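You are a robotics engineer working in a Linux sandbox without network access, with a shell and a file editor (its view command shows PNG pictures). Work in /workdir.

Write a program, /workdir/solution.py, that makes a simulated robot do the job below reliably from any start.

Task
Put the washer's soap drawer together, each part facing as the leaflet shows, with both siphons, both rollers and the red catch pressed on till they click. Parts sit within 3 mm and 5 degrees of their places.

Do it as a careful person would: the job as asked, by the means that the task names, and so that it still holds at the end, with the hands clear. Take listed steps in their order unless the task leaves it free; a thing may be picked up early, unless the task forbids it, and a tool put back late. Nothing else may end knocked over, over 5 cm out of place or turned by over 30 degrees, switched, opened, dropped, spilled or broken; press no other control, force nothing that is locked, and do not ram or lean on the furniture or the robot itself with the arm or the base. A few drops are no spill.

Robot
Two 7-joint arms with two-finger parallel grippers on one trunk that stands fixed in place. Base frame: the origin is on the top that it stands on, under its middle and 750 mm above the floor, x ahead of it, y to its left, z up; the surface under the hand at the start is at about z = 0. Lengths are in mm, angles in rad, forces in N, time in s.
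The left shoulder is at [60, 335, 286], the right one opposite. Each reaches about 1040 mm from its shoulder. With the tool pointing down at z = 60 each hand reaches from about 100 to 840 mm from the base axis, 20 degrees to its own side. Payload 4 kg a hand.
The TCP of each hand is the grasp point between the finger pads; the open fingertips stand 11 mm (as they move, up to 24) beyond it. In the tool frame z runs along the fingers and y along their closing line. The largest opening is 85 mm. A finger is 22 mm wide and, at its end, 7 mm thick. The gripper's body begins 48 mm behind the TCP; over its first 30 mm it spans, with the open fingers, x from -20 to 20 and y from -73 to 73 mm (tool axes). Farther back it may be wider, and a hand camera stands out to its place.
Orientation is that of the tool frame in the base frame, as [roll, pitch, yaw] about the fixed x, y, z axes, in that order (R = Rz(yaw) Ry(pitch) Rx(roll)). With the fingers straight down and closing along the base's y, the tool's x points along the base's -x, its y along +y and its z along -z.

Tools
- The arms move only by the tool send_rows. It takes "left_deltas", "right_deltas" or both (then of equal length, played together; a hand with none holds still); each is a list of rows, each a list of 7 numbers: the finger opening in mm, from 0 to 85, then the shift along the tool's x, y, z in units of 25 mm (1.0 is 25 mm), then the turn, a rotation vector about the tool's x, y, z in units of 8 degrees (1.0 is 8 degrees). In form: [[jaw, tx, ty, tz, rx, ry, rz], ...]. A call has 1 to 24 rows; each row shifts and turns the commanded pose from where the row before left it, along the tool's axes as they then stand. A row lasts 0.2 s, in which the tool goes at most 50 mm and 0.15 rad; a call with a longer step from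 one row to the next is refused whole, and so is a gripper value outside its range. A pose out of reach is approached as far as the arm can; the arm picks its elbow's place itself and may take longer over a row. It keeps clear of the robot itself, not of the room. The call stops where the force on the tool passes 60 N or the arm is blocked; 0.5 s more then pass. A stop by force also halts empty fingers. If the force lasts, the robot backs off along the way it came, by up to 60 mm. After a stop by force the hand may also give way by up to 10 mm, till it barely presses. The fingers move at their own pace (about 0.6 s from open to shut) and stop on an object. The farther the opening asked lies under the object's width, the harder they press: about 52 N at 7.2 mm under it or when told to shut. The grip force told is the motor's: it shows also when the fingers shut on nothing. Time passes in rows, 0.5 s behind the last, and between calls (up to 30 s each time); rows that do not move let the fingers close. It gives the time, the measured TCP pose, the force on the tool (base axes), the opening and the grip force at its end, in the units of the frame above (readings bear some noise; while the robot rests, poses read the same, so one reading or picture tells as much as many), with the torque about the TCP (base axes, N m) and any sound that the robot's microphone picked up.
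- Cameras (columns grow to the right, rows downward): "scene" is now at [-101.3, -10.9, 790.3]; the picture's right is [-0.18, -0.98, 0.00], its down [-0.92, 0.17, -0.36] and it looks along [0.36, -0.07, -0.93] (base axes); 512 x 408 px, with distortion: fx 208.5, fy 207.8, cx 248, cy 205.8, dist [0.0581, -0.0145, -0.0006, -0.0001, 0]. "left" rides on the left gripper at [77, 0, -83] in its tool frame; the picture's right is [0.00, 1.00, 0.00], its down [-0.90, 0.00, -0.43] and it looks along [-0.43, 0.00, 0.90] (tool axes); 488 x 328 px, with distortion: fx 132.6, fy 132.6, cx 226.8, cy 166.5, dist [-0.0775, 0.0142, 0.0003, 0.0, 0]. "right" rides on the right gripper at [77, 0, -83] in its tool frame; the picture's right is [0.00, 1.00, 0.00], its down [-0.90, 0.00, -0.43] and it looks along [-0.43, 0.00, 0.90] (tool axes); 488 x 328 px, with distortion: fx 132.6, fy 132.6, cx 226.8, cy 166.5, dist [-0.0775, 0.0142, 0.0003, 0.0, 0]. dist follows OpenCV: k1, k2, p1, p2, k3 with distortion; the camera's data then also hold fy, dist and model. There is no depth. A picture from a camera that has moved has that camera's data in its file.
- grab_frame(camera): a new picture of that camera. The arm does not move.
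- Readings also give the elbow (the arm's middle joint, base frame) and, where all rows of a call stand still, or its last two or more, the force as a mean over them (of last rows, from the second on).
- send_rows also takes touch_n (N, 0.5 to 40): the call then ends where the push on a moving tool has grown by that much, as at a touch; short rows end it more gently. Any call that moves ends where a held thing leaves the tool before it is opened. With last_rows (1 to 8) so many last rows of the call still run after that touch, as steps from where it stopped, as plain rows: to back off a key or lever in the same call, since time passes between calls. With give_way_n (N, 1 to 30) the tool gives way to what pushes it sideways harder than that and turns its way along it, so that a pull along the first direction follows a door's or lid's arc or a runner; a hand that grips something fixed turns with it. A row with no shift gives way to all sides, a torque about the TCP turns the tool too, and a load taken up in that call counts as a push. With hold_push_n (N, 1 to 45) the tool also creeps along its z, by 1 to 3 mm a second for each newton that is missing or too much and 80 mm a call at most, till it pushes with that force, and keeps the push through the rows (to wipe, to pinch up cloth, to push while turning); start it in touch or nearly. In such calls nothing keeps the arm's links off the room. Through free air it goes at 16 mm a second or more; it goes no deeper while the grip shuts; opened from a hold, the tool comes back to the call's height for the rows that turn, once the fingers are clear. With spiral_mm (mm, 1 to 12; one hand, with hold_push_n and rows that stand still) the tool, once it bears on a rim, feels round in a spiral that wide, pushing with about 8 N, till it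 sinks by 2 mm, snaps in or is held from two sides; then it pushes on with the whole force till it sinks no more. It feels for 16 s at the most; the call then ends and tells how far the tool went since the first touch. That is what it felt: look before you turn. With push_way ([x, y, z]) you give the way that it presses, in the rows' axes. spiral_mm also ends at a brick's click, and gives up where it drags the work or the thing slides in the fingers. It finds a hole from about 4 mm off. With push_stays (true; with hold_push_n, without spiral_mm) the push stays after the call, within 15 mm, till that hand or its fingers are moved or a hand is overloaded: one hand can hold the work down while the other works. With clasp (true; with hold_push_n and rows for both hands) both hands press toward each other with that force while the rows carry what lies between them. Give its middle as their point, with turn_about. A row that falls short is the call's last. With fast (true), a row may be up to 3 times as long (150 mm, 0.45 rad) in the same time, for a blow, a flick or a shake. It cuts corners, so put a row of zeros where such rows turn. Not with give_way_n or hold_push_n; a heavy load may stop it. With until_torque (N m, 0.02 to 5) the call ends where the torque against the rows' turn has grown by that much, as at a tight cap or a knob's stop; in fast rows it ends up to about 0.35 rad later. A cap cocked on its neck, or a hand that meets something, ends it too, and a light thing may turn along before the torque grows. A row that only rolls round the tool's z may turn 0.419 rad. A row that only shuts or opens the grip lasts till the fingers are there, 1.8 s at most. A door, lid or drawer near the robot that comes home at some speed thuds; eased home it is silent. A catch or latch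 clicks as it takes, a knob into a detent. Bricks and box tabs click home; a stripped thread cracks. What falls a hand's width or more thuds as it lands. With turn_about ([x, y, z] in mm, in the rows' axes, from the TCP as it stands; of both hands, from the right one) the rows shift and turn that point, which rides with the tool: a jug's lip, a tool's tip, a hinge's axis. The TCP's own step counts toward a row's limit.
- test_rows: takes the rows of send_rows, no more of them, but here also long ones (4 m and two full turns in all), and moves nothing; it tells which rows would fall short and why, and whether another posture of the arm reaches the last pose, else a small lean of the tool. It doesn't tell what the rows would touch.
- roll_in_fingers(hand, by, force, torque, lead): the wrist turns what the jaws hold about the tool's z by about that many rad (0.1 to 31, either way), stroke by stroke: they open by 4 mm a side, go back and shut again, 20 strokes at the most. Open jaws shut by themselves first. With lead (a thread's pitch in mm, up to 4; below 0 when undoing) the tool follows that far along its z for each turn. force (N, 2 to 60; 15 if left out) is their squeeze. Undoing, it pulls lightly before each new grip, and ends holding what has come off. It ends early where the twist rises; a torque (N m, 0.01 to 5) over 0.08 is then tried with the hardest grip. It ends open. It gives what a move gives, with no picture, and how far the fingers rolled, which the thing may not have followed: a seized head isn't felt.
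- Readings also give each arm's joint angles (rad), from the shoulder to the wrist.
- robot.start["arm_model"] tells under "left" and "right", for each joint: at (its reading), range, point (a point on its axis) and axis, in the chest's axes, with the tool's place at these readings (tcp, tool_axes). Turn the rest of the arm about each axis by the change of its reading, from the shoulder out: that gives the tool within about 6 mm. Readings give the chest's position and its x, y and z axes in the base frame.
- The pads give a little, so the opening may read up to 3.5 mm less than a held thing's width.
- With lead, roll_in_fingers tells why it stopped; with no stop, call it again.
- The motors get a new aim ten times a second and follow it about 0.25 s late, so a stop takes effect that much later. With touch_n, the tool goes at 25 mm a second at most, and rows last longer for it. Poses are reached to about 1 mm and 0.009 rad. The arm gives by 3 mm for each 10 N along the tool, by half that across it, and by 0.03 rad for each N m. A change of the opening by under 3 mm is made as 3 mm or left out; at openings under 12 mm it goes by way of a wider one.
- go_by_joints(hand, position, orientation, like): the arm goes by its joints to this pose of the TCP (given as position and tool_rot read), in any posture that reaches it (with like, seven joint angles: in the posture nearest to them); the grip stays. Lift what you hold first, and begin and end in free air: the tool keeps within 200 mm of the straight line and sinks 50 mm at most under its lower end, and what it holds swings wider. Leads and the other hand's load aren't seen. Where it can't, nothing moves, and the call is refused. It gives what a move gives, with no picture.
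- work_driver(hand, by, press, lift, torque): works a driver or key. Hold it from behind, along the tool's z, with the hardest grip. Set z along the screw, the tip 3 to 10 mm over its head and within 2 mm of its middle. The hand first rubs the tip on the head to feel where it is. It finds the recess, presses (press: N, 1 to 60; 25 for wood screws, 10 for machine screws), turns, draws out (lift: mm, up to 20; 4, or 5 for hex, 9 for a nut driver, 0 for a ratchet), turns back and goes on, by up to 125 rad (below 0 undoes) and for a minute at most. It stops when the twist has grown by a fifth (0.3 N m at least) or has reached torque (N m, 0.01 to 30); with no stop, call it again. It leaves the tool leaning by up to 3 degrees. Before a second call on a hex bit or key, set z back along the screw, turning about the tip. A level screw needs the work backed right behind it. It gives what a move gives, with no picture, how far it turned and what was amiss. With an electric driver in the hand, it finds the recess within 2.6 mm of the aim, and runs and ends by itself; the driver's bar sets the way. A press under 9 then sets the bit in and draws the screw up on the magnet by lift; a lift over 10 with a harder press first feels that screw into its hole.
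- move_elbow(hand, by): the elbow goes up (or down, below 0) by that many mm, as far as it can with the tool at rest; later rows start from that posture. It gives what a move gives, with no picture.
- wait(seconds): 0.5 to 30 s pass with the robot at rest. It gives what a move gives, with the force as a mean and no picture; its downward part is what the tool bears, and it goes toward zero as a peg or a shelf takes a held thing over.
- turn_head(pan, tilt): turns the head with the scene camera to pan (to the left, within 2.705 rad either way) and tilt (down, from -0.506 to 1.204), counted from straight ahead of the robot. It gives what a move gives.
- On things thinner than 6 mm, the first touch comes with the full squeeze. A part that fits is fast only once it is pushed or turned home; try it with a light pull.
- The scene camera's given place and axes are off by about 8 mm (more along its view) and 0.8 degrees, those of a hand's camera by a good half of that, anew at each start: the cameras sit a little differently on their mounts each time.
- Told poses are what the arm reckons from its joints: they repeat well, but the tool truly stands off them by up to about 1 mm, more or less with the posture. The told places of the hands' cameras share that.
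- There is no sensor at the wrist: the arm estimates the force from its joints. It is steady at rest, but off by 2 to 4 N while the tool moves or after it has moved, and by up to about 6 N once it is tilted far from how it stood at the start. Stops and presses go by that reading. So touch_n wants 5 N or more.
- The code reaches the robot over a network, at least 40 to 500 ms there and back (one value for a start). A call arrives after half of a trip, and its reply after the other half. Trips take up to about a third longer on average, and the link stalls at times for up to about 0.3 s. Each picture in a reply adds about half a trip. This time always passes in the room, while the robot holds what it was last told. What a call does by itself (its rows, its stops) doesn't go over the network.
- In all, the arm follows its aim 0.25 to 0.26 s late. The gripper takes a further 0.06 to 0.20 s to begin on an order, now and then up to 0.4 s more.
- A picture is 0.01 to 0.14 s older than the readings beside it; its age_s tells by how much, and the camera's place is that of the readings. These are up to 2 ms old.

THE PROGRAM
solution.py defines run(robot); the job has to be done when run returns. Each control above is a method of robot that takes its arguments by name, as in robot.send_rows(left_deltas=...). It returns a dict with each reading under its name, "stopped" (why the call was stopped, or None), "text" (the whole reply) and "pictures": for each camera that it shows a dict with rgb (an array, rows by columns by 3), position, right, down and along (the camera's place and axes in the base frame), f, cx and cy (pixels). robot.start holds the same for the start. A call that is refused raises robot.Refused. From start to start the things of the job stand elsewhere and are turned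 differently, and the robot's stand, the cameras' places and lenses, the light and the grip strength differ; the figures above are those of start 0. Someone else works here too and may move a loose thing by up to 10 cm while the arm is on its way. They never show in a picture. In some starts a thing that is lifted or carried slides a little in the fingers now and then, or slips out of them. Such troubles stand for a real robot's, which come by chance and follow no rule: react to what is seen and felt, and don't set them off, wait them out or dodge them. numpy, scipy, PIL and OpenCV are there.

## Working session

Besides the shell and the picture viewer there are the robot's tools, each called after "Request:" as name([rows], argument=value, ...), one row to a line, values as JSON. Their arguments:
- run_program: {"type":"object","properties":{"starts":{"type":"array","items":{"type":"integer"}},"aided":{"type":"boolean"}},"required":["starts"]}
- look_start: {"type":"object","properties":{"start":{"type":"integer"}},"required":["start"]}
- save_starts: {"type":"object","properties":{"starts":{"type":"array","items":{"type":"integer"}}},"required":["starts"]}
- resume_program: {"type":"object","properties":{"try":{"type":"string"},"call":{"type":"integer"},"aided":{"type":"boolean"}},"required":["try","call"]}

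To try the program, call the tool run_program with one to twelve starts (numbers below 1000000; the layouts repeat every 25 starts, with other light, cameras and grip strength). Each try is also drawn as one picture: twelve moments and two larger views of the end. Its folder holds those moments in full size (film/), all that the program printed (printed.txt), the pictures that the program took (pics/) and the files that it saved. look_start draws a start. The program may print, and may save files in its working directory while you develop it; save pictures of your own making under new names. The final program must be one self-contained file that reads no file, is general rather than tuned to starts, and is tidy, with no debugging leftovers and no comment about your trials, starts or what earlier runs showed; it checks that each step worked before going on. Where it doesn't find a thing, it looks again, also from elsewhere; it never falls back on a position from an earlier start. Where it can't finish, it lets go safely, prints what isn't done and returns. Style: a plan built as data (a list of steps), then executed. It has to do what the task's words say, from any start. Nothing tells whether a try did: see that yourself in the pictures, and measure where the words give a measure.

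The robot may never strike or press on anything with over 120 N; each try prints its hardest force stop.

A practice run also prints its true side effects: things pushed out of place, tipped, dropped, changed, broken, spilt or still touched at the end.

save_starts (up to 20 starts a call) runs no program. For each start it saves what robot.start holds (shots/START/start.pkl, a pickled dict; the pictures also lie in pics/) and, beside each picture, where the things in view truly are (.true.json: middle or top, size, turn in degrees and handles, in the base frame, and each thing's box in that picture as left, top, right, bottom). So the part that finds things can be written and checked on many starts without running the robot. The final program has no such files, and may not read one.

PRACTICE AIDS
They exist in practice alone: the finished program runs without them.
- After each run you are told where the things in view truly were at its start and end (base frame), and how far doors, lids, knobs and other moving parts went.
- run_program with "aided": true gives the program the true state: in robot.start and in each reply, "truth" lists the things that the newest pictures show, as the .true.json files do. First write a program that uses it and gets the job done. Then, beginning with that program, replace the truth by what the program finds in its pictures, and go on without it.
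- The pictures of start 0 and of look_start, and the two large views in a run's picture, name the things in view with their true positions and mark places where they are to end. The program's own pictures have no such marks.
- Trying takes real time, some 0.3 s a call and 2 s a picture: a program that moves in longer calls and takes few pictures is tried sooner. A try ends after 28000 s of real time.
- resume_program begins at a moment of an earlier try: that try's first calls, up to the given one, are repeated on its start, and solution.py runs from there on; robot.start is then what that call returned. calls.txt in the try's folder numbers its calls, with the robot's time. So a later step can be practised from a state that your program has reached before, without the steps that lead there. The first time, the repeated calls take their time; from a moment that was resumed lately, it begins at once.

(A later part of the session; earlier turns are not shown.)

```bash
cd /workdir && cat s_bench.py s_find.py
```

```text
# ---------------------------------------------------------------- the bench: what stands where, and ways between

CARRY_HEIGHT = 185
TILTS = (0, 10, -10, 20, -20, 30, -30)
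DETOUR, HOPELESS = 9, 99


class Bench:
    """The arms and the things on the table, with the means to move among them."""

    def __init__(self, robot):
        readings = dict(robot.start)
        self.arms = [Arm(robot, name, readings) for name in HANDS]
        self.body = Thing("drawer body", "grey", BODY, BODIES)
        self.leaflet = Thing("leaflet", "paper", LEAFLET, LEAFLETS)
        self.trays = [Thing("tray", "tray", TRAY, TRAYS) for _ in range(2)]
        self.parts = {step: Thing(step.name, step.colour, step.shape, step.kind) for step in PLAN}
        self.seated, self.unclicked = [], []
        self.setbacks = collections.Counter()

    def other(self, arm):
        return self.arms[arm is self.arms[0]]

    def seat(self, step):
        return self.body.pose @ frame(step.seat)

    def note(self, thing, pose):
        """Notes where a thing is; seated parts go with the body."""
        thing.pose = pose
        for step in self.seated if thing is self.body else ():
            self.parts[step].pose = None if pose is None else self.seat(step)

    def lose(self, thing):
        if thing.pose is not None:
            thing.last = thing.pose[:3, 3] * (1, 1, 0)
        self.note(thing, None)

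    def standing(self, *left_out):
        """Shapes and poses of the known things that no hand holds."""
        left_out = [*left_out, *(arm.load for arm in self.arms)]
        things = [self.body, self.leaflet, *self.trays, *self.parts.values()]
        return [(thing.shape, thing.pose) for thing in things if thing.pose is not None and thing not in left_out]

    def room(self, arm, joints, rival=None, things=True, opening=None):
        """For each posture, how far the arm keeps from the room, the things and the rival arm's balls."""
        centres, radii = arm.balls(joints, opening)
        gaps = [centres[..., 2], TRUNK.gap(centres), ARM_BASES.gap(centres) + 999 * (np.arange(len(radii)) < LINK_BALLS)]
        if self.leaflet.pose is not None:
            foot = self.leaflet.pose @ inv(LEAFLET_LEAN)
            gaps += [WALL_BEHIND_LEAFLET - carry(inv(foot), centres)[..., 1],
                     LEAFLET.gap(carry(inv(self.leaflet.pose), centres))]
        if things:
            gaps += [shape.gap(carry(inv(pose), centres)) for shape, pose in self.standing(self.leaflet)]
        else:
            gaps = gaps[1:]
        if rival is not None:
            gaps.append((np.linalg.norm(centres[..., None, :] - rival[0], axis=-1) - rival[1]).min(-1) - 15)
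        return np.nan_to_num((np.min(gaps, 0) - radii).min(1), nan=-999)

    def strain(self, arm, tools, opening=None):
        """Postures for tool poses, and how awkward each is for the arm."""
        joints = arm.chain.inverse(tools)
        slack = np.min([arm.chain.slack(joints), np.abs(joints[:, 5]) - 0.15, joints[:, 3] - 0.35], 0)
        room = self.room(arm, joints, things=False, opening=opening)
        crossing = np.linalg.norm(tools[:, :2, 3] - 200 * tools[:, :2, 2] - self.other(arm).shoulder[:2], axis=1)
        cost = sum((np.maximum(0, short) / scale) ** 2 for short, scale in ((0.3 - slack, 0.15), (50 - room, 18), (230 - crossing, 25)))
        return joints, np.where((slack > 0.04) & (room > 3), cost, HOPELESS)

    def shaft_strain(self, arm, tools, opening):
        """How awkward it is to go straight down from the carrying height to each tool pose."""
        low, cost = self.strain(arm, tools, opening)
        high, high_cost = self.strain(arm, np.array([overhead(tool) for tool in tools]), opening)
        return np.where(np.abs(high - low).max(1) < 1.0, np.maximum(cost, high_cost), HOPELESS)

    def route(self, arm, goal, rival):
        """Postures that lead clear of everything to the goal posture, or None."""
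        start = arm.joints
        margin = min(15, self.room(arm, [start, goal], rival).min() - 3)

        def clear(*postures):
            legs = [np.linspace(a, b, 3 + int(np.abs(b - a).max() * 12)) for a, b in zip(postures, postures[1:])]
            return self.room(arm, np.concatenate(legs), rival).min() >= margin

        if clear(start, goal):
            return [goal]
        for reach, height in ((300, 260), (220, 340), (170, 420)):
            tucked = [tucked_posture(arm, joints[0], reach, height, joints[6]) for joints in (start, goal)]
            for way in ([(tucked[0] + tucked[1]) / 2], tucked[:1], tucked[1:], tucked):
                if clear(start, *way, goal):
                    return [*way, goal]
        return None

    def make_way(self, arm, postures):
        """Parks the other arm, if it is in the way of this arm's postures."""
        idle = self.other(arm)
        centres, radii = arm.balls(postures)
        swept = centres.reshape(-1, 3), np.tile(radii, len(centres))
        if rival_gap(idle, idle.joints, swept)[0] > 45:
            return
        outward = np.sign(idle.shoulder[1] * idle.chain.axes[0, 2])
        berths = np.array([tucked_posture(idle, outward * np.radians(angle), 200, 340, roll)
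                           for angle in range(-15, 136, 15) for roll in (idle.joints[6], 0)])
        merit = np.minimum(self.room(idle, berths, swept), 70) - 2 * np.abs(berths - idle.joints).max(1)
        for berth in berths[np.argsort(-merit)[:6]]:
            way = self.route(idle, berth, balls_now(arm))
            if way:
                for joints in way:
                    idle.swing(joints)
                return
        raise Blocked(arm, "the other one can't make way")

    def travel(self, arm, tool, then=()):
        """Brings the tool to a pose in free air; `then` are poses that it will go on to."""
        postures = arm.chain.inverse([tool, *then])
        if np.isnan(postures[0]).any():
            raise Blocked(arm, "the place is out of reach")
        way = self.route(arm, postures[0], None)
        if way:
            corners = [arm.joints, *way]
            swept = [np.linspace(a, b, 6) for a, b in zip(corners, corners[1:])]
            self.make_way(arm, np.concatenate([*swept, postures[~np.isnan(postures).any(1)]]))
            way = self.route(arm, postures[0], balls_now(self.other(arm)))
        if not way:
            raise Blocked(arm, "there is no clear way")
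        for joints in way:
            arm.swing(joints)

    def best_stance(self, arm, kind, pose, grasp, width, others):
        """The cheapest tool pose that holds a part at `pose` with this grasp: (cost, tool pose)."""
        tools = np.array([pose @ turned("z", turn) @ grasp for turn in kind.alike])
        costs = self.shaft_strain(arm, tools, width + 8)
        best = HOPELESS, None
        for k in np.argsort(costs):
            if costs[k] >= best[0]:
                break
            gap = min(hand_clearance(tools[k], opening, others) for opening in (width, width + 9))
            cost = costs[k] + max(0, 6 - gap) ** 2 / 12 + HOPELESS * (gap < 0.7)
            if cost < best[0]:
                best = cost, tools[k]
        return best

    def stances(self, part, kind, pose):
        """For each arm and grasp that suits the part at this pose: (cost, tool pose)."""
        others, found = self.standing(part), {}
        for arm, hold, tilt in itertools.product(self.arms, kind.holds, TILTS):
            if hold.depth - 11 * abs(np.sin(np.radians(tilt))) < 2.8:
                continue
            cost, tool = self.best_stance(arm, kind, pose, hold.grasp(tilt), hold.width, others)
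            if cost < HOPELESS:
                found[arm, hold, tilt] = cost + hold.cost / 2 + (tilt / 14) ** 2 + 6 * self.setbacks[arm, part], tool
        return found

    def free_spots(self, part):
        """Upright poses on the bare table, between the robot and the things, where the part has room."""
        corners = [carry(pose, shape.points) for shape, pose in self.standing(part)]
        corners = np.concatenate([*corners, ARM_BASES.points])
        hull = cv2.convexHull(corners[corners[:, 2] < 10, :2].astype(np.float32))
        outline = part.shape.points[::max(1, len(part.shape.points) // 40)]
        spots = np.array([flat(x, y, 0, yaw) for x in range(100, 600, 35) for y in range(-600, 600, 35)
                          for yaw in range(0, 360, 30) if cv2.pointPolygonTest(hull, (x, y), True) > 40])
        for shape, pose in [*self.standing(part), (TRUNK, frame()), (ARM_BASES, frame())]:
            local = inv(pose) @ spots
            points = outline @ local[:, :3, :3].transpose(0, 2, 1) + local[:, None, :3, 3]
            beyond = np.maximum(shape.points.min(0) - points, points - shape.points.max(0))
            spots = spots[(shape.gap(points) if shape is ARM_BASES else beyond[..., :2].max(-1)).min(1) > 22]
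        return spots

    def best_carry(self, step):
        """How to take a part: the arm, its hold, its tool's pose, and where to set it down first (None: nowhere)."""
        part, kind = self.parts[step], step.kind
        taking, putting = self.stances(part, kind, part.pose), self.stances(part, kind, self.seat(step))
        ways = [(taking[key][0] + putting[key][0], key, None) for key in taking if key in putting]
        if min((way[0] for way in ways), default=HOPELESS) > DETOUR and taking and putting:
            ways += self.detours(part, kind, taking, putting)
        if not ways:
            raise Trouble(f"no hand can bring the {part.name} to its seat")
        _, key, spot = min(ways, key=lambda way: way[0])
        return key[0], key[1], taking[key][1], spot

    def detours(self, part, kind, taking, putting):
        """Ways that change the grasp on a free spot of the table: (cost, first grasp, spot)."""
        spots, others = self.free_spots(part), self.standing(part)
        legs = []
        for stances in (taking, putting):
            keys = sorted(stances, key=lambda key: stances[key][0])[:4]
            costs = np.array([stances[arm, hold, tilt][0] + self.shaft_strain(arm, spots @ hold.grasp(tilt), hold.width + 8)
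                              for arm, hold, tilt in keys])
            legs.append((costs.min(0), [keys[k] for k in costs.argmin(0)]))
        totals = legs[0][0] + legs[1][0]
        for k in np.argsort(totals)[:60]:
            if totals[k] < HOPELESS and all(hand_clearance(spots[k] @ hold.grasp(tilt), hold.width + 14, others) > 1.5
                                            for _, hold, tilt in (keys[k] for _, keys in legs)):
                return [(DETOUR + totals[k], legs[0][1][k], spots[k])]
        return []


def overhead(tool):
    return raised(tool, max(0, CARRY_HEIGHT - tool[2, 3]))


def balls_now(arm):
    centres, radii = arm.balls(arm.joints)
    return centres[0], radii


def rival_gap(arm, joints, rival):
    centres, radii = arm.balls(joints)
    return (np.linalg.norm(centres[:, :, None] - rival[0], axis=-1) - rival[1] - radii[:, None]).min((1, 2))


def tucked_posture(arm, swing, reach, height, roll):
    """The posture with the tool pointing down near its own shoulder, for given first and last joints."""
    joints = arm.chain.inverse(flat(arm.shoulder[0] + reach, arm.shoulder[1], height, 180) @ POINTING_DOWN)[0]
    joints[[0, 6]] = swing, roll
    return joints


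# ---------------------------------------------------------------- finding things

SIDES = ((-120, 200, 0), (0, 200, 0), (120, 200, 0))
CALIBRATION_SIDES = ((-120, 200, 0), (-40, 150, 50), (40, 220, -70), (120, 150, 0))
SWEEP = [np.array([x, y, 0.0]) for x, y in ((330, 0), (330, 300), (330, -300), (330, -560), (330, 540),
                                            (560, 330), (560, -400))]


class Missing(Trouble):
    """A thing can't be found anywhere on the table."""


def look(bench, arm, picture=None):
    """The view of a hand's camera from where it is."""
    picture = picture or arm.call(arm.robot.grab_frame, camera=arm.name)["pictures"][arm.name]
    own, other = list(zip(*balls_now(arm))), list(zip(*balls_now(bench.other(arm))))
    limbs = [(centre, radius + 8) for centre, radius in own[:LINK_BALLS] + other]
    return View(picture, arm.lens, arm.tool, arm.opening, limbs)


def camera_poses(arm, target, turn, height, aside):
    """Tool poses, the best first, that show the target from one side; turn 0 looks away from the shoulder."""
    outward = np.degrees(np.arctan2(*(target - arm.shoulder)[1::-1]))
    return np.array([flat(*target[:2], height + more, outward + 180 + turn + extra) @ POINTING_DOWN
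                     @ frame((0.25 * (height + more + 60) - 77, -aside, 0))
                     for more in (0, 70) for extra in (0, 20, -20, 45, -45)])


def look_round(bench, target, sides=SIDES, arm=None):
    """Views of a place from several sides, each given as (turn, height, shift aside)."""
    def costs(arm):
        return [bench.strain(arm, tools)[1] + np.arange(len(tools)) / 2
                for tools in (camera_poses(arm, target, *side) for side in sides)]

    arm = arm or min(bench.arms, key=lambda arm: np.min(costs(arm), 1).sum() + 30 * bool(arm.load)
                     + np.linalg.norm(target - arm.shoulder) / 100)
    views = []
    for side, cost in zip(sides, costs(arm)):
        if cost.min() < HOPELESS:
            with contextlib.suppress(Trouble):
                bench.travel(arm, camera_poses(arm, target, *side)[cost.argmin()])
                views.append(look(bench, arm))
    return views


def in_front(bench, thing):
    """What may hide the thing from a camera."""
    return [*bench.standing(thing, *bench.trays), *(held for arm in bench.arms if arm.load is not thing for held in arm.held())]


def maps_for(bench, thing, views):
    """Each view with its evidence for the thing, blank on what is known to be something else."""
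    others = [other for other in in_front(bench, thing) if other[0] is not BODY or thing.colour in ("grey", "slate", "paper")]
    if thing.kind is TRAYS:
        others += [(tray.shape, tray.pose) for tray in bench.trays if tray is not thing and tray.pose is not None]
    return [(view, *view.evidence(thing.colour, others)) for view in views]


def levelled(bench, thing, pose):
    """The nearest pose in which the thing can rest."""
    kind, middle = thing.kind, frame(carry(pose, thing.shape.middle))
    if kind.lean < 1:
        up = max((pose[:3, :3] @ rest[2, :3] for rest in kind.rests), key=lambda up: up[2])
        pose = middle @ frame(turn=Rotation.align_vectors(UP, up)[0].as_matrix()) @ inv(middle) @ pose
    foot = carry(pose, thing.shape.points)[:, 2].min()
    low, high = kind.heights
    if high == FLOOR and all(tray.pose is not None for tray in bench.trays):
        places = [carry(inv(tray.pose), middle[:3, 3]) for tray in bench.trays]
        low = high = FLOOR * any(TRAY.gap(place * (1, 1, 0)) < 1 for place in places)
    return raised(pose, np.clip(foot, low, high) - foot)


def refine(bench, thing, pose, views, windows):
    """Fits a resting thing to the pictures, from a pose near its own."""
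    kind, pose = thing.kind, levelled(bench, thing, pose)
    spread = np.array([20, 20, 0.05 + np.ptp(kind.heights) ** 2 / 32, kind.lean, kind.lean, 20])
    if not all(view.lens.mount.any() for view in views):
        spread = np.maximum(spread, MOUNT_SPREAD)
    middle = frame(carry(pose, thing.shape.middle))
    pose, support = fit(thing.shape, pose, views, spread, windows, in_front(bench, thing), middle)
    return levelled(bench, thing, pose), support


def convincing(thing, pose, support, maps):
    """Whether a fitted pose is borne out well enough; large things go by their edges alone."""
    colour, lined, shown = (share[0] for share in agreement(thing.shape, pose[None], maps))
    if thing.kind in (BODIES, LEAFLETS):
        exact = thing.kind is BODIES and all(view.lens.mount.any() for view, *_ in maps)
        return support > (0.65 if exact else 0.35) and lined > (0.25 if thing.kind is BODIES else 0.33) * shown > 0.03
    return shown > 0.15 and (support > 0.5 and colour > 0.3 * shown or support > 0.85 and colour > -0.1 * shown)


def locate(bench, thing, views):
    """Searches the views for a thing, and notes its pose if they show it."""
    kind, shape = thing.kind, thing.shape
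    maps, ground = maps_for(bench, thing, views), TABLE
    if thing is bench.leaflet:
        ground = ground[np.abs(np.linalg.norm(ground - bench.body.pose[:3, 3], axis=1) - 310) < 120]
    elif bench.leaflet.pose is not None:
        x, y, _ = carry(LEAFLET_LEAN @ inv(bench.leaflet.pose), ground).T
        ground = ground[y < np.where(np.abs(x) < 210, 0, WALL_BEHIND_LEAFLET)]
    poses = list(search(shape, maps, kind.rests, kind.heights, ground, kind.yaws))
    if len(kind.alike) == 1 and kind.yaws == (0, 360):
        middles = [frame(carry(pose, shape.middle)) for pose in poses[:2]]
        poses += [middle @ turned("z", 180) @ inv(middle) @ pose for middle, pose in zip(middles, poses)]
    fits = [refine(bench, thing, pose, views, WIDE[1:]) for pose in poses]
    merits = merit(shape, np.array([pose for pose, _ in fits]), maps) + [support for _, support in fits]
    pose, support = fits[merits.argmax()]
    if convincing(thing, pose, support, maps):
        bench.note(thing, pose)


def confirm(bench, thing, views):
    """Refines a thing's pose from views that show it; loses it if it isn't there. Tells whether it still is."""
    pose, support = max((refine(bench, thing, thing.pose, views, windows) for windows in (NARROW, WIDE)), key=lambda fit: fit[1])
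    if convincing(thing, pose, support, maps_for(bench, thing, views)):
        bench.note(thing, pose)
    else:
        bench.lose(thing)
    return thing.pose is not None


def take_stock(bench, views):
    """Checks the loose things that the views should show, and searches for those that aren't known."""
    loose = [part for step, part in bench.parts.items() if step not in bench.seated]
    loose = [part for part in loose if all(arm.load is not part for arm in bench.arms)]
    things = [bench.body]
    if all(arm.lens.mount.any() for arm in bench.arms):
        things += [*bench.trays, *sorted(loose, key=lambda part: -part.shape.radius)]
    for thing in things:
        if thing.pose is not None:
            points = carry(thing.pose, thing.shape.points)
            near = [view for view in views if np.linalg.norm(points.mean(0) - view.pose[:3, 3]) < 420]
            if sum(view.shows(points, in_front(bench, thing)).mean() for view in near) > 1.2:
                confirm(bench, thing, views)
    for thing in things:
        if thing.pose is None:
            locate(bench, thing, views)


def seek(bench, thing):
    """Looks for a thing where it last was, and then all over the table."""
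    places = SWEEP if thing.last is None else [thing.last, *sorted(SWEEP, key=lambda place: np.linalg.norm(place - thing.last))]
    for place in places:
        if thing.pose is not None:
            return
        views = look_round(bench, place)
        if views:
            take_stock(bench, views)
    if thing.pose is None:
        raise Missing(f"the {thing.name} is nowhere to be seen")


def calibrate(bench, arm):
    """Learns how a hand's camera sits and sees, from views of the drawer body; gives those views."""
    for _ in range(3):
        seek(bench, bench.body)
        views = look_round(bench, bench.body.pose[:3, 3], CALIBRATION_SIDES, arm)
        if len(views) > 1:
            pose, support = fit(BODY, bench.body.pose, views, STANDING, WIDEST, calibrate=True)
            if support > 0.78:
                bench.note(bench.body, levelled(bench, bench.body, pose))
                arm.lens.learn_table(views, bench.standing())
                return views
        arm.lens.mount = np.zeros(6)
        bench.lose(bench.body)
    raise Trouble(f"the {arm.name} camera doesn't make out the drawer body")


def find_landmarks(bench, views):
    """Searches the views for the drawer body and the leaflet near it; tells whether they show both."""
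    locate(bench, bench.body, views)
    if bench.body.pose is not None:
        locate(bench, bench.leaflet, views)
    return bench.leaflet.pose is not None


def survey(bench, start):
    """Gets to know the table and the cameras."""
    views = [look(bench, arm, start["pictures"].get(arm.name)) for arm in bench.arms]
    for arm, view in zip(bench.arms, views):
        arm.lens.learn_table([view], [])
    lookouts = [(230, 0.3), (260, 0.8), (200, -0.2)]
    while not find_landmarks(bench, views) and lookouts:
        reach, aside = lookouts.pop(0)
        for arm in bench.arms:
            views += look_round(bench, np.array([reach, aside * arm.shoulder[1], 0]), ((0, 310, 0),), arm)
    views += [view for arm in bench.arms for view in calibrate(bench, arm)]
    for thing in (bench.leaflet, *bench.trays):
        locate(bench, thing, views)
    close = [view for tray in bench.trays if tray.pose is not None for view in look_round(bench, tray.pose[:3, 3])]
    take_stock(bench, close + views[-8::2])
```

```bash
cd /workdir && cat s_job.py dbg.py hook_common.py hook_data.py
```

```text
# ---------------------------------------------------------------- handling the parts

LOOK_HEIGHT = 135
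SLIDE = 9.5             # how far a part may have slid down between the pads
SEATED = np.array([0.7, 0.7, 0.7, 0.5, 0.5, 0.5])
ATTEMPTS = 8


def backed(tool, distance):
    """The tool's pose drawn upward, square to its closing line."""
    return frame(distance * unit(UP - tool[2, 1] * tool[:3, 1])) @ tool


def rise(arm):
    """Draws the hand out of whatever it is in, and up to the carrying height."""
    if arm.tool[2, 3] < CARRY_HEIGHT - 10:
        arm.glide(backed(arm.tool, 20), 8)
        arm.glide(overhead(arm.tool))


def check_load(bench, arm):
    """Makes sure that the part is still between the fingers."""
    if not -2.6 < arm.opening - arm.hold.width < 1.3:
        part = arm.load
        let_go(arm, arm.tool @ inv(arm.grasp))
        bench.lose(part)
        raise Trouble("it isn't in the fingers")


def let_go(arm, pose):
    """Opens the fingers round a part that is now at the pose."""
    arm.grip(arm.hold.width + 9)
    arm.load.pose, arm.load = pose, None


def take(bench, step):
    """Picks a part up; gives the arm, and the spot where it has to be set down for another grasp, if any."""
    part = bench.parts[step]
    arm, hold, tool, spot = bench.best_carry(step)
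    grasp, planned = inv(part.pose) @ tool, part.pose
    above = raised(tool, max(LOOK_HEIGHT - tool[2, 3], hold.depth + 25))
    asides = []
    for side in (1, -1):
        options = np.array([frame(side * shift * unit(tool[:3, 1] * (1, 1, 0))) @ above for shift in (75, 40, 15)])
        asides.append(options[(bench.strain(arm, options)[1] + (0, 4, 12)).argmin()])
    bench.travel(arm, asides[0], [asides[1], tool])
    views = [look(bench, arm)]
    arm.jaw = min(85, hold.width + 14)
    arm.glide(asides[1], 40)
    views.append(look(bench, arm))
    if not confirm(bench, part, views):
        raise Trouble("it isn't where it was seen")
    if np.abs(apart(planned, part.pose)[:5]).max() > 9:
        raise Trouble("it lies otherwise than it seemed")
    arm.jaw = hold.width + 9
    arm.glide(above, 40)
    if arm.glide(backed(part.pose @ grasp, hold.depth + 6), touch_n=10):
        bench.lose(part)
        raise Trouble("something is in the way above it")
    if not confirm(bench, part, [*views, look(bench, arm)]):
        raise Trouble("it isn't where it was seen")
    tool = part.pose @ grasp
    if arm.glide(tool, 10, touch_n=8) and np.linalg.norm(apart(arm.tool, tool)[:3]) > 2.5:
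        bench.lose(part)
        raise Trouble("the fingers don't get round it")
    arm.settle(tool, 0.7)
    arm.grip(0)
    arm.load, arm.hold, arm.grasp = part, hold, grasp @ nudge(apart(tool, arm.tool) * (1, 0, 1, 0, 1, 0))
    check_load(bench, arm)
    rise(arm)
    check_load(bench, arm)
    return arm, spot


def set_down(bench, arm, spot=None):
    """Stands the held part on a free spot of the table."""
    if spot is None:
        spots = bench.free_spots(arm.load)
        spot = spots[bench.shaft_strain(arm, spots @ arm.grasp, arm.opening).argmin()]
    tool = spot @ arm.grasp
    bench.travel(arm, overhead(tool), [tool])
    check_load(bench, arm)
    arm.glide(raised(tool, SLIDE + 6), touch_n=10)
    arm.glide(raised(tool, -4), 5, touch_n=6)
    let_go(arm, spot)
    rise(arm)


def fetch(bench, step):
    """Gets a part into a hand that can bring it to its seat, and gives that arm."""
    for _ in range(3):
        seek(bench, bench.parts[step])
        arm, spot = take(bench, step)
        if spot is None:
            return arm
        set_down(bench, arm, spot)
    raise Trouble("no grasp suits its seat")


def cornered(step, outward, height, lean):
    """A shift in the drawer's frame that dips a plate's leading corner and moves it toward its two walls."""
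    sx, sy, _ = np.sign(step.corner)
    corner = np.add(step.seat, step.corner)
    return frame(corner + (sx * outward, sy * outward, height)) @ nudge(lean * np.array([0, 0, 0, -4 * sy, 7 * sx, 0])) @ frame(-corner)


def insert(bench, step, arm):
    """Brings the held part down into its seat, and lets go only once it is there."""
    kind = step.kind
    _, tool = bench.best_stance(arm, kind, bench.seat(step), arm.grasp, arm.hold.width, bench.standing())
    if tool is None:
        raise Blocked(arm, "it can't reach the seat with this grasp")
    home = inv(bench.body.pose) @ tool @ inv(arm.grasp)

    def seated(shift=frame()):
        return bench.body.pose @ shift @ home @ arm.grasp

    def height():
        return arm.tool[2, 3] - seated()[2, 3]

    bench.travel(arm, overhead(tool), [tool])
    onto_wall = 5 * np.sign(step.corner[0]) if step.corner else 0
    for above in (kind.entry + SLIDE + 7, kind.entry + SLIDE):
        check_load(bench, arm)
        if not confirm(bench, bench.body, [look(bench, arm)]):
            raise Trouble("the drawer body isn't where it was seen")
        if arm.glide(seated(frame((onto_wall, 0, above))), touch_n=10):
            raise Trouble("something is in the way of its seat")
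    arm.clicked = False
    if step.corner:
        arm.glide(seated(frame((onto_wall, 0, kind.entry - 5))), 5, touch_n=10)
        arm.grasp = raised(arm.grasp, np.clip(height() - kind.entry, -2, SLIDE))
        arm.glide(seated(frame((onto_wall, 0, kind.entry + 4))))
        arm.settle(seated(cornered(step, -2.5, kind.entry + 3, 1)))
        for stage in ((-2.5, 4.5, 1), (2.5, 4.5, 1), (2, 2, 0.4), (1.5, -3, 0)):
            if arm.glide(seated(cornered(step, *stage)), 5, touch_n=7):
                break
    else:
        arm.settle(seated(frame(above * UP)))
        arm.glide(seated(frame(-3 * UP)), 5, touch_n=7)
        if height() > SLIDE:
            arm.bear_down(10, spiral_mm=2.5)
    check_load(bench, arm)
    if height() > (2.8 if step.corner else SLIDE) and not arm.clicked:
        raise Trouble("it doesn't go in")
    if kind.clicks:
        arm.bear_down(min(40, 0.8 * arm.read("grip_force")))
    let_go(arm, bench.seat(step))
    bench.seated.append(step)
    arm.glide(raised(arm.tool, 30), 10)


def press(bench, step, arm):
    """Presses a part with the shut fingertips till it clicks."""
    top = carry(bench.seat(step), step.shape.points[:, 2].max() * UP)
    edge = np.array([11 * np.clip(-arm.tool[2, 0] / 0.08, -1, 1), 0, tip_reach(0)])
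    tool = frame(top - arm.tool[:3, :3] @ edge, arm.tool[:3, :3])
    arm.grip(0)
    arm.glide(raised(tool, 8))
    arm.glide(raised(tool, -3), 5, touch_n=7)
    arm.bear_down(55)
    arm.glide(raised(tool, 30), 10)


def looks_seated(bench, step, views):
    """Whether the views show the part in its seat, as far as they show the seat."""
    seat, others = bench.seat(step), in_front(bench, bench.parts[step])
    shown, whole = (sum(len(view.trace(step.shape, seat, hiding)[0]) for view in views) for hiding in (others, ()))
    return shown <= 0.25 * whole or fit(step.shape, seat, views, SEATED, (1.5, 1.5), others)[1] > 0.5


def check_seats(bench, steps, views=()):
    """Looks whether parts are in their seats, from other sides if in doubt; those that aren't are lost."""
    for _ in range(2):
        seek(bench, bench.body)
        views = views or look_round(bench, bench.body.pose[:3, 3])
        if views and confirm(bench, bench.body, views):
            steps = [step for step in steps if not looks_seated(bench, step, views)]
            if not steps:
                return
        views = ()
    for step in steps if bench.body.pose is not None else ():
        bench.seated.remove(step)
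        bench.lose(bench.parts[step])


def fit_part(bench, step):
    """One go at a step, from wherever things stand."""
    seek(bench, bench.body)
    arm = next((arm for arm in bench.arms if arm.load), None) or fetch(bench, step)
    insert(bench, step, arm)
    for _ in range(2):
        if step.kind.clicks and not arm.clicked:
            press(bench, step, arm)
    views = [look(bench, arm)]
    if step.kind.clicks and not arm.clicked:
        bench.unclicked.append(step)
    rise(arm)
    check_seats(bench, [step], [*views, look(bench, arm)])
    if step not in bench.seated:
        raise Trouble("it isn't seen in its seat")


def back_off(bench, empty_hands):
    """Lifts the hands clear, and sets down what they hold if asked to."""
    for arm in bench.arms:
        with contextlib.suppress(Trouble):
            rise(arm)
            if arm.load and empty_hands:
                set_down(bench, arm)


def carry_out(bench, step):
    """Tries a step till it is done, with a fresh grasp after every second failure."""
    for attempt in range(ATTEMPTS):
        if step in bench.seated:
            return
        try:
            fit_part(bench, step)
        except Trouble as trouble:
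            print(f"{step.name}: {trouble}")
            if isinstance(trouble, Blocked):
                bench.setbacks[trouble.arm, bench.parts[step]] += 1
            back_off(bench, empty_hands=attempt % 2 or isinstance(trouble, (Missing, Blocked)))
            if isinstance(trouble, Missing):
                return


def run(robot):
    bench = Bench(robot)
    try:
        survey(bench, robot.start)
        for _ in range(2):
            for step in PLAN:
                carry_out(bench, step)
            check_seats(bench, list(bench.seated))
            if len(bench.seated) == len(PLAN):
                break
    except Trouble as trouble:
        print(trouble)
    back_off(bench, empty_hands=True)
    undone = [step.name for step in PLAN if step not in bench.seated or step in bench.unclicked]
    print("not done: " + ", ".join(undone) if undone else "done")


import pickle, time, traceback
np.set_printoptions(suppress=True, precision=2, linewidth=200)
OFF={'soap drawer body':(0,4,30),'release catch':(0,-8,15),'drawer front panel':(0,-10.5,37),'glide roller':(0,0,7),'siphon':(0,0,20),'cover':(0,0,10),'gate':(0,0,37.5)}
NM={'left roller':'glide roller','right roller':'glide roller','front panel':'drawer front panel','drawer body':'soap drawer body','leaflet':'soap drawer leaflet'}
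def tp(t):
    if 'leaflet' in t['name']: return flat(*t['centre'][:2],0,t['yaw'])@frame((0,-96.5,0))@LEAFLET_LEAN
    o=[v for k,v in OFF.items() if k in t['name']]
    o=o[0] if o else (0,0,t['centre'][2])
    return flat(*t['centre'],t['yaw'])@frame(-np.array(o,float))
def P(p): return np.r_[p[:3,3],yaw_of(p),lean_of(p)].round(1)
G=dict(n=0,calls=0,truth={},t=0,bench=None,ids=[]); LOG=open('log.txt','w')
def log(*a): print(f"[{G['t']:.0f} c{G['calls']}]",*a,file=LOG,flush=True)
_print=print
def print(*a,**k):
    _print(*a,**k)
    if 'file' not in k: log('PRINT',*a)
def watch(r,arm=None):
    for t in r.get('truth') or []:
        if 'tilt' not in t or 'centre' not in t: continue
        n=t['name']; c=np.array(t['centre'])
        if n=='glide roller':
            two=[u for u in r['truth'] if u['name']==n]
            if len(two)==2: n+=str([id(u) for u in two].index(id(t)))
            else:
                ks=[k for k in G['truth'] if k.startswith(n)]
                n=min(ks,key=lambda k:np.linalg.norm(G['truth'][k]['centre']-c)) if ks else n+'0'
        old=G['truth'].get(n); G['truth'][n]=t
        held=[a for a in G['bench'].arms if a.load and NM.get(a.load.name,a.load.name)==t['name'] and np.linalg.norm(c-a.tool[:3,3])<90]
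        if not held and old and 'roller' not in n and (np.abs(old['centre']-c).max()>7 or abs(old['tilt']-t['tilt'])>4) and not any(s.name==n or NM.get(s.name)==n for s in G['bench'].seated):
            log('  ~~MOVED',n,old['centre'],old['yaw'],old['tilt'],'->',t['centre'],t['yaw'],t['tilt'],t['foot_top_z'])
def err(thing,pose):
    n=NM.get(thing.name,thing.name); ts=[t for k,t in G['truth'].items() if n in k]
    if not ts or pose is None: return ''
    t=min(ts,key=lambda t:np.linalg.norm(tp(t)[:3,3]-pose[:3,3])); e=apart(tp(t),pose)
    sym={1:360,2:180}.get(len(thing.kind.alike),1e-3); e[5]=(yaw_of(pose)-t['yaw']+sym/2)%sym-sym/2
    mid=np.linalg.norm(carry(pose,thing.shape.middle)-t['centre'])
    return f"err {e.round(1)} tilt {t['tilt']}"+(' <<<<' if thing.kind not in (LEAFLETS,) and (np.linalg.norm(e[:3])>5 if t['tilt']<2 else mid>6 and thing.kind not in(CATCHES,PANELS)) else '')
_look=look
def look(bench,arm,picture=None):
    G['bench']=bench; truth=arm.robot.start.get('truth')
    if picture is None:
        r=_call(arm,arm.robot.grab_frame,camera=arm.name); picture=r['pictures'][arm.name]; truth=r.get('truth'); G['calls']+=1
        if 'heard' in r['text']: log('  LOOK',r['text'][:200])
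    watch({'truth':truth}); v=_look(bench,arm,picture); v.n=G['n']
    if arm.load and truth:
        ts=[t for t in truth if NM.get(arm.load.name,arm.load.name) in t['name']]
        if ts:
            t=min(ts,key=lambda t:np.linalg.norm(t['centre']-arm.tool[:3,3])); o=[x for k,x in OFF.items() if k in t['name']][0]
            log('inhand',arm.load.name,(np.array(t['centre'])-carry(arm.tool@inv(arm.grasp),np.array(o,float))).round(1),'tilt',t['tilt'])
    pickle.dump(dict(picture=picture,hand=arm.name,tool=arm.tool,opening=arm.opening,mount=arm.lens.mount.copy(),table=arm.lens.table,limbs=v.limbs,truth=truth,t=G['t'],load=arm.load and arm.load.name,grasp=arm.grasp,
        known={t.name+str(i):t.pose for i,t in enumerate([bench.body,bench.leaflet,*bench.trays,*bench.parts.values()])}),open(f"snap_{G['n']:03d}.pkl",'wb')); G['n']+=1
    return v
_call=Arm.call
def call(self,control,**a):
    G['calls']+=1
    try: r=_call(self,control,**a)
    except Exception as e: log('  REFUSED',repr(e)[:200]); raise
    G['t']=r['time_s']
    ex=[l[:160] for l in r['text'].split('\n') if l and not l.startswith(('left_','right_','chest','head p','time','right joints','left joints','stops so'))]
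    ex=[l.replace('the force on the tool changed by as much as was asked','TOUCH') for l in ex]
    opt={k:v for k,v in a.items() if 'deltas' not in k and k not in('hand','position','orientation','like','push_way')}
    log(f"   {self.name[0]}{'J' if 'like' in a else ''} {opt or ''} at {self.read('position')} F {self.read('contact_force')} w {self.opening} g {self.read('grip_force')} {ex or ''}")
    return r
Arm.call=call
_conv=convincing
def convincing(thing,pose,support,maps):
    ok=_conv(thing,pose,support,maps); c,l,s=(x[0] for x in agreement(thing.shape,pose[None],maps))
    who=traceback.extract_stack()[-2].name
    log(f"{who} {thing.name} {'ok' if ok else 'NO'} v{[m[0].n for m in maps][-3:]} sup {support:.2f} col {c/max(s,.01):.2f} lin {l/max(s,.01):.2f} shown {s:.2f} {P(pose)} {err(thing,pose)}")
    return ok
_ls=looks_seated
def looks_seated(bench,step,views):
    ok=_ls(bench,step,views); seat,others=bench.seat(step),in_front(bench,bench.parts[step])
    sh=sum(len(v.trace(step.shape,seat,others)[0]) for v in views)/max(1,sum(len(v.trace(step.shape,seat)[0]) for v in views))
    log(f"seatcheck {step.name} {'ok' if ok else 'NO'} v{[v.n for v in views]} shown {sh:.2f} s0 {fit(step.shape,seat,views,SEATED,(1.5,1.5),others)[1]:.2f} {err(bench.parts[step],seat)}")
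    return ok
def wrap(name,after=None):
    f=globals()[name]
    def g(*a,**k):
        log('>>',name,*[x.name for x in a if hasattr(x,'name')]); r=f(*a,**k)
        if after: after(r,*a)
        return r
    globals()[name]=g
wrap('calibrate',lambda r,b,arm: log('calib',arm.name,len(r),arm.lens.mount,arm.lens.table,err(b.body,b.body.pose)))
wrap('take',lambda r,b,st: log('took',r[0].name,r[0].hold,'tilt',round(180-lean_of(r[0].grasp)),'detour',r[1] is not None))
for n_ in ('insert','set_down','press','look_round','check_seats'): wrap(n_)
_run=run
def run(robot):
    t0=time.time()
    try: _run(robot)
    except Exception: log(traceback.format_exc()); print(traceback.format_exc()[-700:])
    b=G['bench']; arm=b.arms[0]
    for a in b.arms: look(b,a)
    T=G['truth']
    if T:
        body=tp(T['soap drawer body']); bad=[]
        for st in PLAN:
            ts=[t for k,t in T.items() if NM.get(st.name,st.name) in k]
            es=[np.r_[apart(body@frame(st.seat),tp(t)),t['tilt']] for t in ts]; e=min(es,key=lambda e:np.linalg.norm(e[:3])); log('FINAL',st.name,e.round(1))
            if np.linalg.norm(e[:3])>2.9 or e[6]>4 or (st.kind.clicks and abs(e[2])>.4): bad.append(st.name)
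        print('TRUTH BAD' if bad else 'TRUTH OK',bad)
    print(f"sim {G['t']:.0f}s real {time.time()-t0:.0f}s")


def toss(bench,arm,step,rng,f=None):
    _,tool=bench.best_stance(arm,step.kind,bench.seat(step),arm.grasp,arm.hold.width,bench.standing())
    goal=overhead(tool); j0=arm.joints; j1=arm.chain.inverse(goal)[0]; f=rng.uniform(0.05,0.9) if f is None else f
    mid=arm.chain.forward(j0+(j1-j0)*f)[0][0]; nxt=arm.chain.forward(j0+(j1-j0)*(f+.1))[0][0]
    d=unit((nxt-mid)[:3,3]*(1,1,0)); mid=frame(-45*d)@mid; mid[2,3]=185
    bench.travel(arm,mid,[frame(90*d)@mid])
    s=(arm.tool[:3,:3].T@d*28/25).tolist()
    arm.send([[0,*s,0,0,0]]+[[arm.hold.width+5,*s,0,0,0]]*2); arm.jaw=arm.hold.width+5; arm.aim=arm.tool
    arm.send(arm.still(5)); log('TOSSED',step.name,round(f,2))
def true_of(bench,arm,step):
    look(bench,arm); n=NM.get(step.name,step.name); ts=[t for k,t in G['truth'].items() if n in k]
    if 'roller' in n:
        o=[p.pose[:3,3] for s,p in bench.parts.items() if 'roller' in s.name and s is not step and p.pose is not None]
        ts=sorted(ts,key=lambda t:-np.linalg.norm(t['centre']-o[0])) if o else ts
    return ts[0]
def _run(robot):
    bench=Bench(robot); survey(bench,robot.start); rng=np.random.default_rng(int(abs(bench.body.pose[0,3])*1000)); early=rng.random()<.5
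    for k,step in enumerate(PLAN):
        try:
            if early and k<4: carry_out(bench,step); continue
            seek(bench,bench.body); arm=fetch(bench,step); toss(bench,arm,step,rng)
            part=arm.load; arm.load=None; part.pose=None; part.last=None
            t=true_of(bench,arm,step); c=np.array(t['centre']); n0=G['n']
            look_round(bench,np.r_[arm.tool[:2,3],0]); t=true_of(bench,arm,step); c=np.array(t['centre']); n1=G['n']
            if c[2]>-5: look_round(bench,c*(1,1,0),((-120,140,0),(0,140,0),(120,140,0)))
            t=true_of(bench,arm,step); b=carry(inv(bench.body.pose),np.array(t['centre']))
            print('FELL',step.name,'v',n0,n1,G['n']-1,t['centre'],'tilt',t['tilt'],t['foot_top_z'],'body',b[:2].round() if abs(b[0])<110 and abs(b[1])<150 else '-','off',round(np.linalg.norm(c[:2]-carry(frame(),G.get('at',c))[:2])),file=LOG,flush=True)
        except Trouble as e:
            log('TROUBLE',e); back_off(bench,True)
```

```bash
cd /workdir && sed -n 145,180p s_shape.py; sed -n 1,36p s_see.py
```

```text
    half, tip = opening / 2, tip_reach(opening)
    finger = [(11, half, half + 7, 37.5, 0), (8, half + 7, half + 14, 42, 14), (14, half, half + 22, 58, 37),
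              (20, max(4, half - 14), half + 20, 90, 52), (12, half + 14, half + 36, 80, 42),
              (12, half + 14, 50 + half / 2, 80, 58)]
    boxes = [(-wide, wide, side * inner, side * outer, tip - back, tip - front)
             for wide, inner, outer, back, front in finger for side in (1, -1)]
    boxes += [(-20, 20, -64 - opening / 9, 64 + opening / 9, -78, -48), (-38, 38, -42, 42, -150, -78)]
    return Shape(boxes, spacing=8)


CAMERA_HOUSING = Shape([(45, 100, -50, 50, -120, -66)], spacing=20)
TRUNK = Shape(rods=[(0, 0, 48, 0, 60), (0, 0, 42, 60, 900)], spacing=25)
ARM_BASES = Shape(rods=[(60, 330, 50, 0, 340), (60, -330, 50, 0, 340)], spacing=25)

# The drawer's frame: origin under the middle of its box, y toward the rear, where the rollers go.
BODY = Shape(
    walls=[*fence(-90, 90, -110, 110, 3, 0, 60), (-22, -19, -110, 110, 0, 60), (33, 36, -110, 110, 0, 60),
           (-19, 33, -1.5, 1.5, 0, 60), *fence(-15.8, 15.8, 113.1, 132.8, 2.1, 0, 60)],
    boxes=[(-90, 90, -110, 110, 0, 4), (-80, -56, 110, 140, 0, 46), (56, 80, 110, 140, 0, 46),
           (-78, -58, -132, -110, 0, 10), (58, 78, -132, -110, 0, 10)],
    rods=[(7, 54.25, 6, 3, 35), (7, -54.25, 4.7, 3, 35), (-68, 127, 3, 46, 57.5), (68, 127, 3, 46, 57.5),
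          (-68, -122, 4, 10, 49), (68, -122, 4, 10, 49)],
    spacing=5)
SIPHON = Shape(rods=[(0, 0, 9.4, 0, 40)])
COVER = Shape([(-25.5, 25.5, -52, -43.2, 0, 4), (-25.5, 25.5, -20.2, 52, 0, 4), (-25.5, -15.9, -52, 52, 0, 4),
               (15.9, 25.5, -52, 52, 0, 4), (-5.8, 5.8, -12.8, 12.8, 4, 20)])
WIDE_GATE, NARROW_GATE = gate_shape(64), gate_shape(50)
ROLLER = Shape(rods=[(0, 0, 12, 0, 14)], bores=[(0, 0, 3.3, 14, 1), (0, 0, 3.3, 0, -1)], spacing=2.5)
CATCH = Shape([(-12, 12, -6, 6, 0, 30), (-9.2, 9.2, -21.6, -6, 25.5, 29.5)], spacing=2)
PANEL = Shape([(-105, 105, -28.7, -11.3, 0, 74)], [(x, 0, 8, 9, 50.3) for x in (-68, 68)],
              bores=[(x, 0, 4.3, 50.3, 1) for x in (-68, 68)], spacing=4)
FLOOR = 4
TRAY = Shape([(-100, 100, -130, 130, 0, FLOOR), *fence(-100, 100, -130, 130, 3, 0, 12)], spacing=6)
LEAFLET = Shape([(-210, 210, -3, 0, 0, 328)], spacing=10)
LEAFLET_LEAN = turned("x", -36)
WALL_BEHIND_LEAFLET = 195


# ---------------------------------------------------------------- pictures and edge fitting

# Tint, coolness and brightness as they differ from the table's (see View.tones), and how much each varies.
COLOURS = {
    "table": ((0, 0, 0), (0.03, 0.12, 0.3)),
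    "tray": ((-0.29, 0.17, -0.17), (0.06, 0.13, 0.35)),
    "grey": ((-0.055, 0.28, 0), (0.03, 0.11, 0.45)),
    "paper": ((-0.07, 0.17, 0.48), (0.03, 0.08, 0.18)),
    "slate": ((-0.07, 0.32, -0.3), (0.05, 0.12, 0.3)),
    "black": ((-0.07, 0.25, -1.15), (0.09, 0.16, 0.35)),
    "blue": ((-0.3, 0.85, -0.3), (0.13, 0.17, 0.4)),
    "yellow": ((-0.4, -0.8, -0.1), (0.15, 0.4, 0.4)),
    "red": ((0.72, 0.07, -0.6), (0.22, 0.18, 0.4)),
    "green": ((-0.85, 0.2, -0.45), (0.22, 0.16, 0.35)),
}
GLARE = 240
BLURS = (5, 5, 5, 3, 3, 3, 3, 2, 2, 2)
TABLE = np.array([(x, y, 0.0) for x in range(20, 800, 6) for y in range(-720, 720, 6)])


class Lens:
    """What is learnt about one hand camera: how it sits on its mount, and how it shows the table."""

    def __init__(self):
        self.mount = np.zeros(6)
        self.table = np.zeros(3)

    def learn_table(self, views, others):
        """Takes the commonest tone on the table in front of the robot as the table's."""
        ground = TABLE[(np.abs(TABLE - (300, 0, 0)) < (200, 450, 1)).all(1)]
        tones = np.concatenate([view.sample(view.tones, view.project(ground[view.shows(ground, others)])[:, None])[:, 0]
                                for view in views])
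        self.table = np.percentile(tones, (70, 30, 50), axis=0).diagonal()
        for _ in range(5):
```

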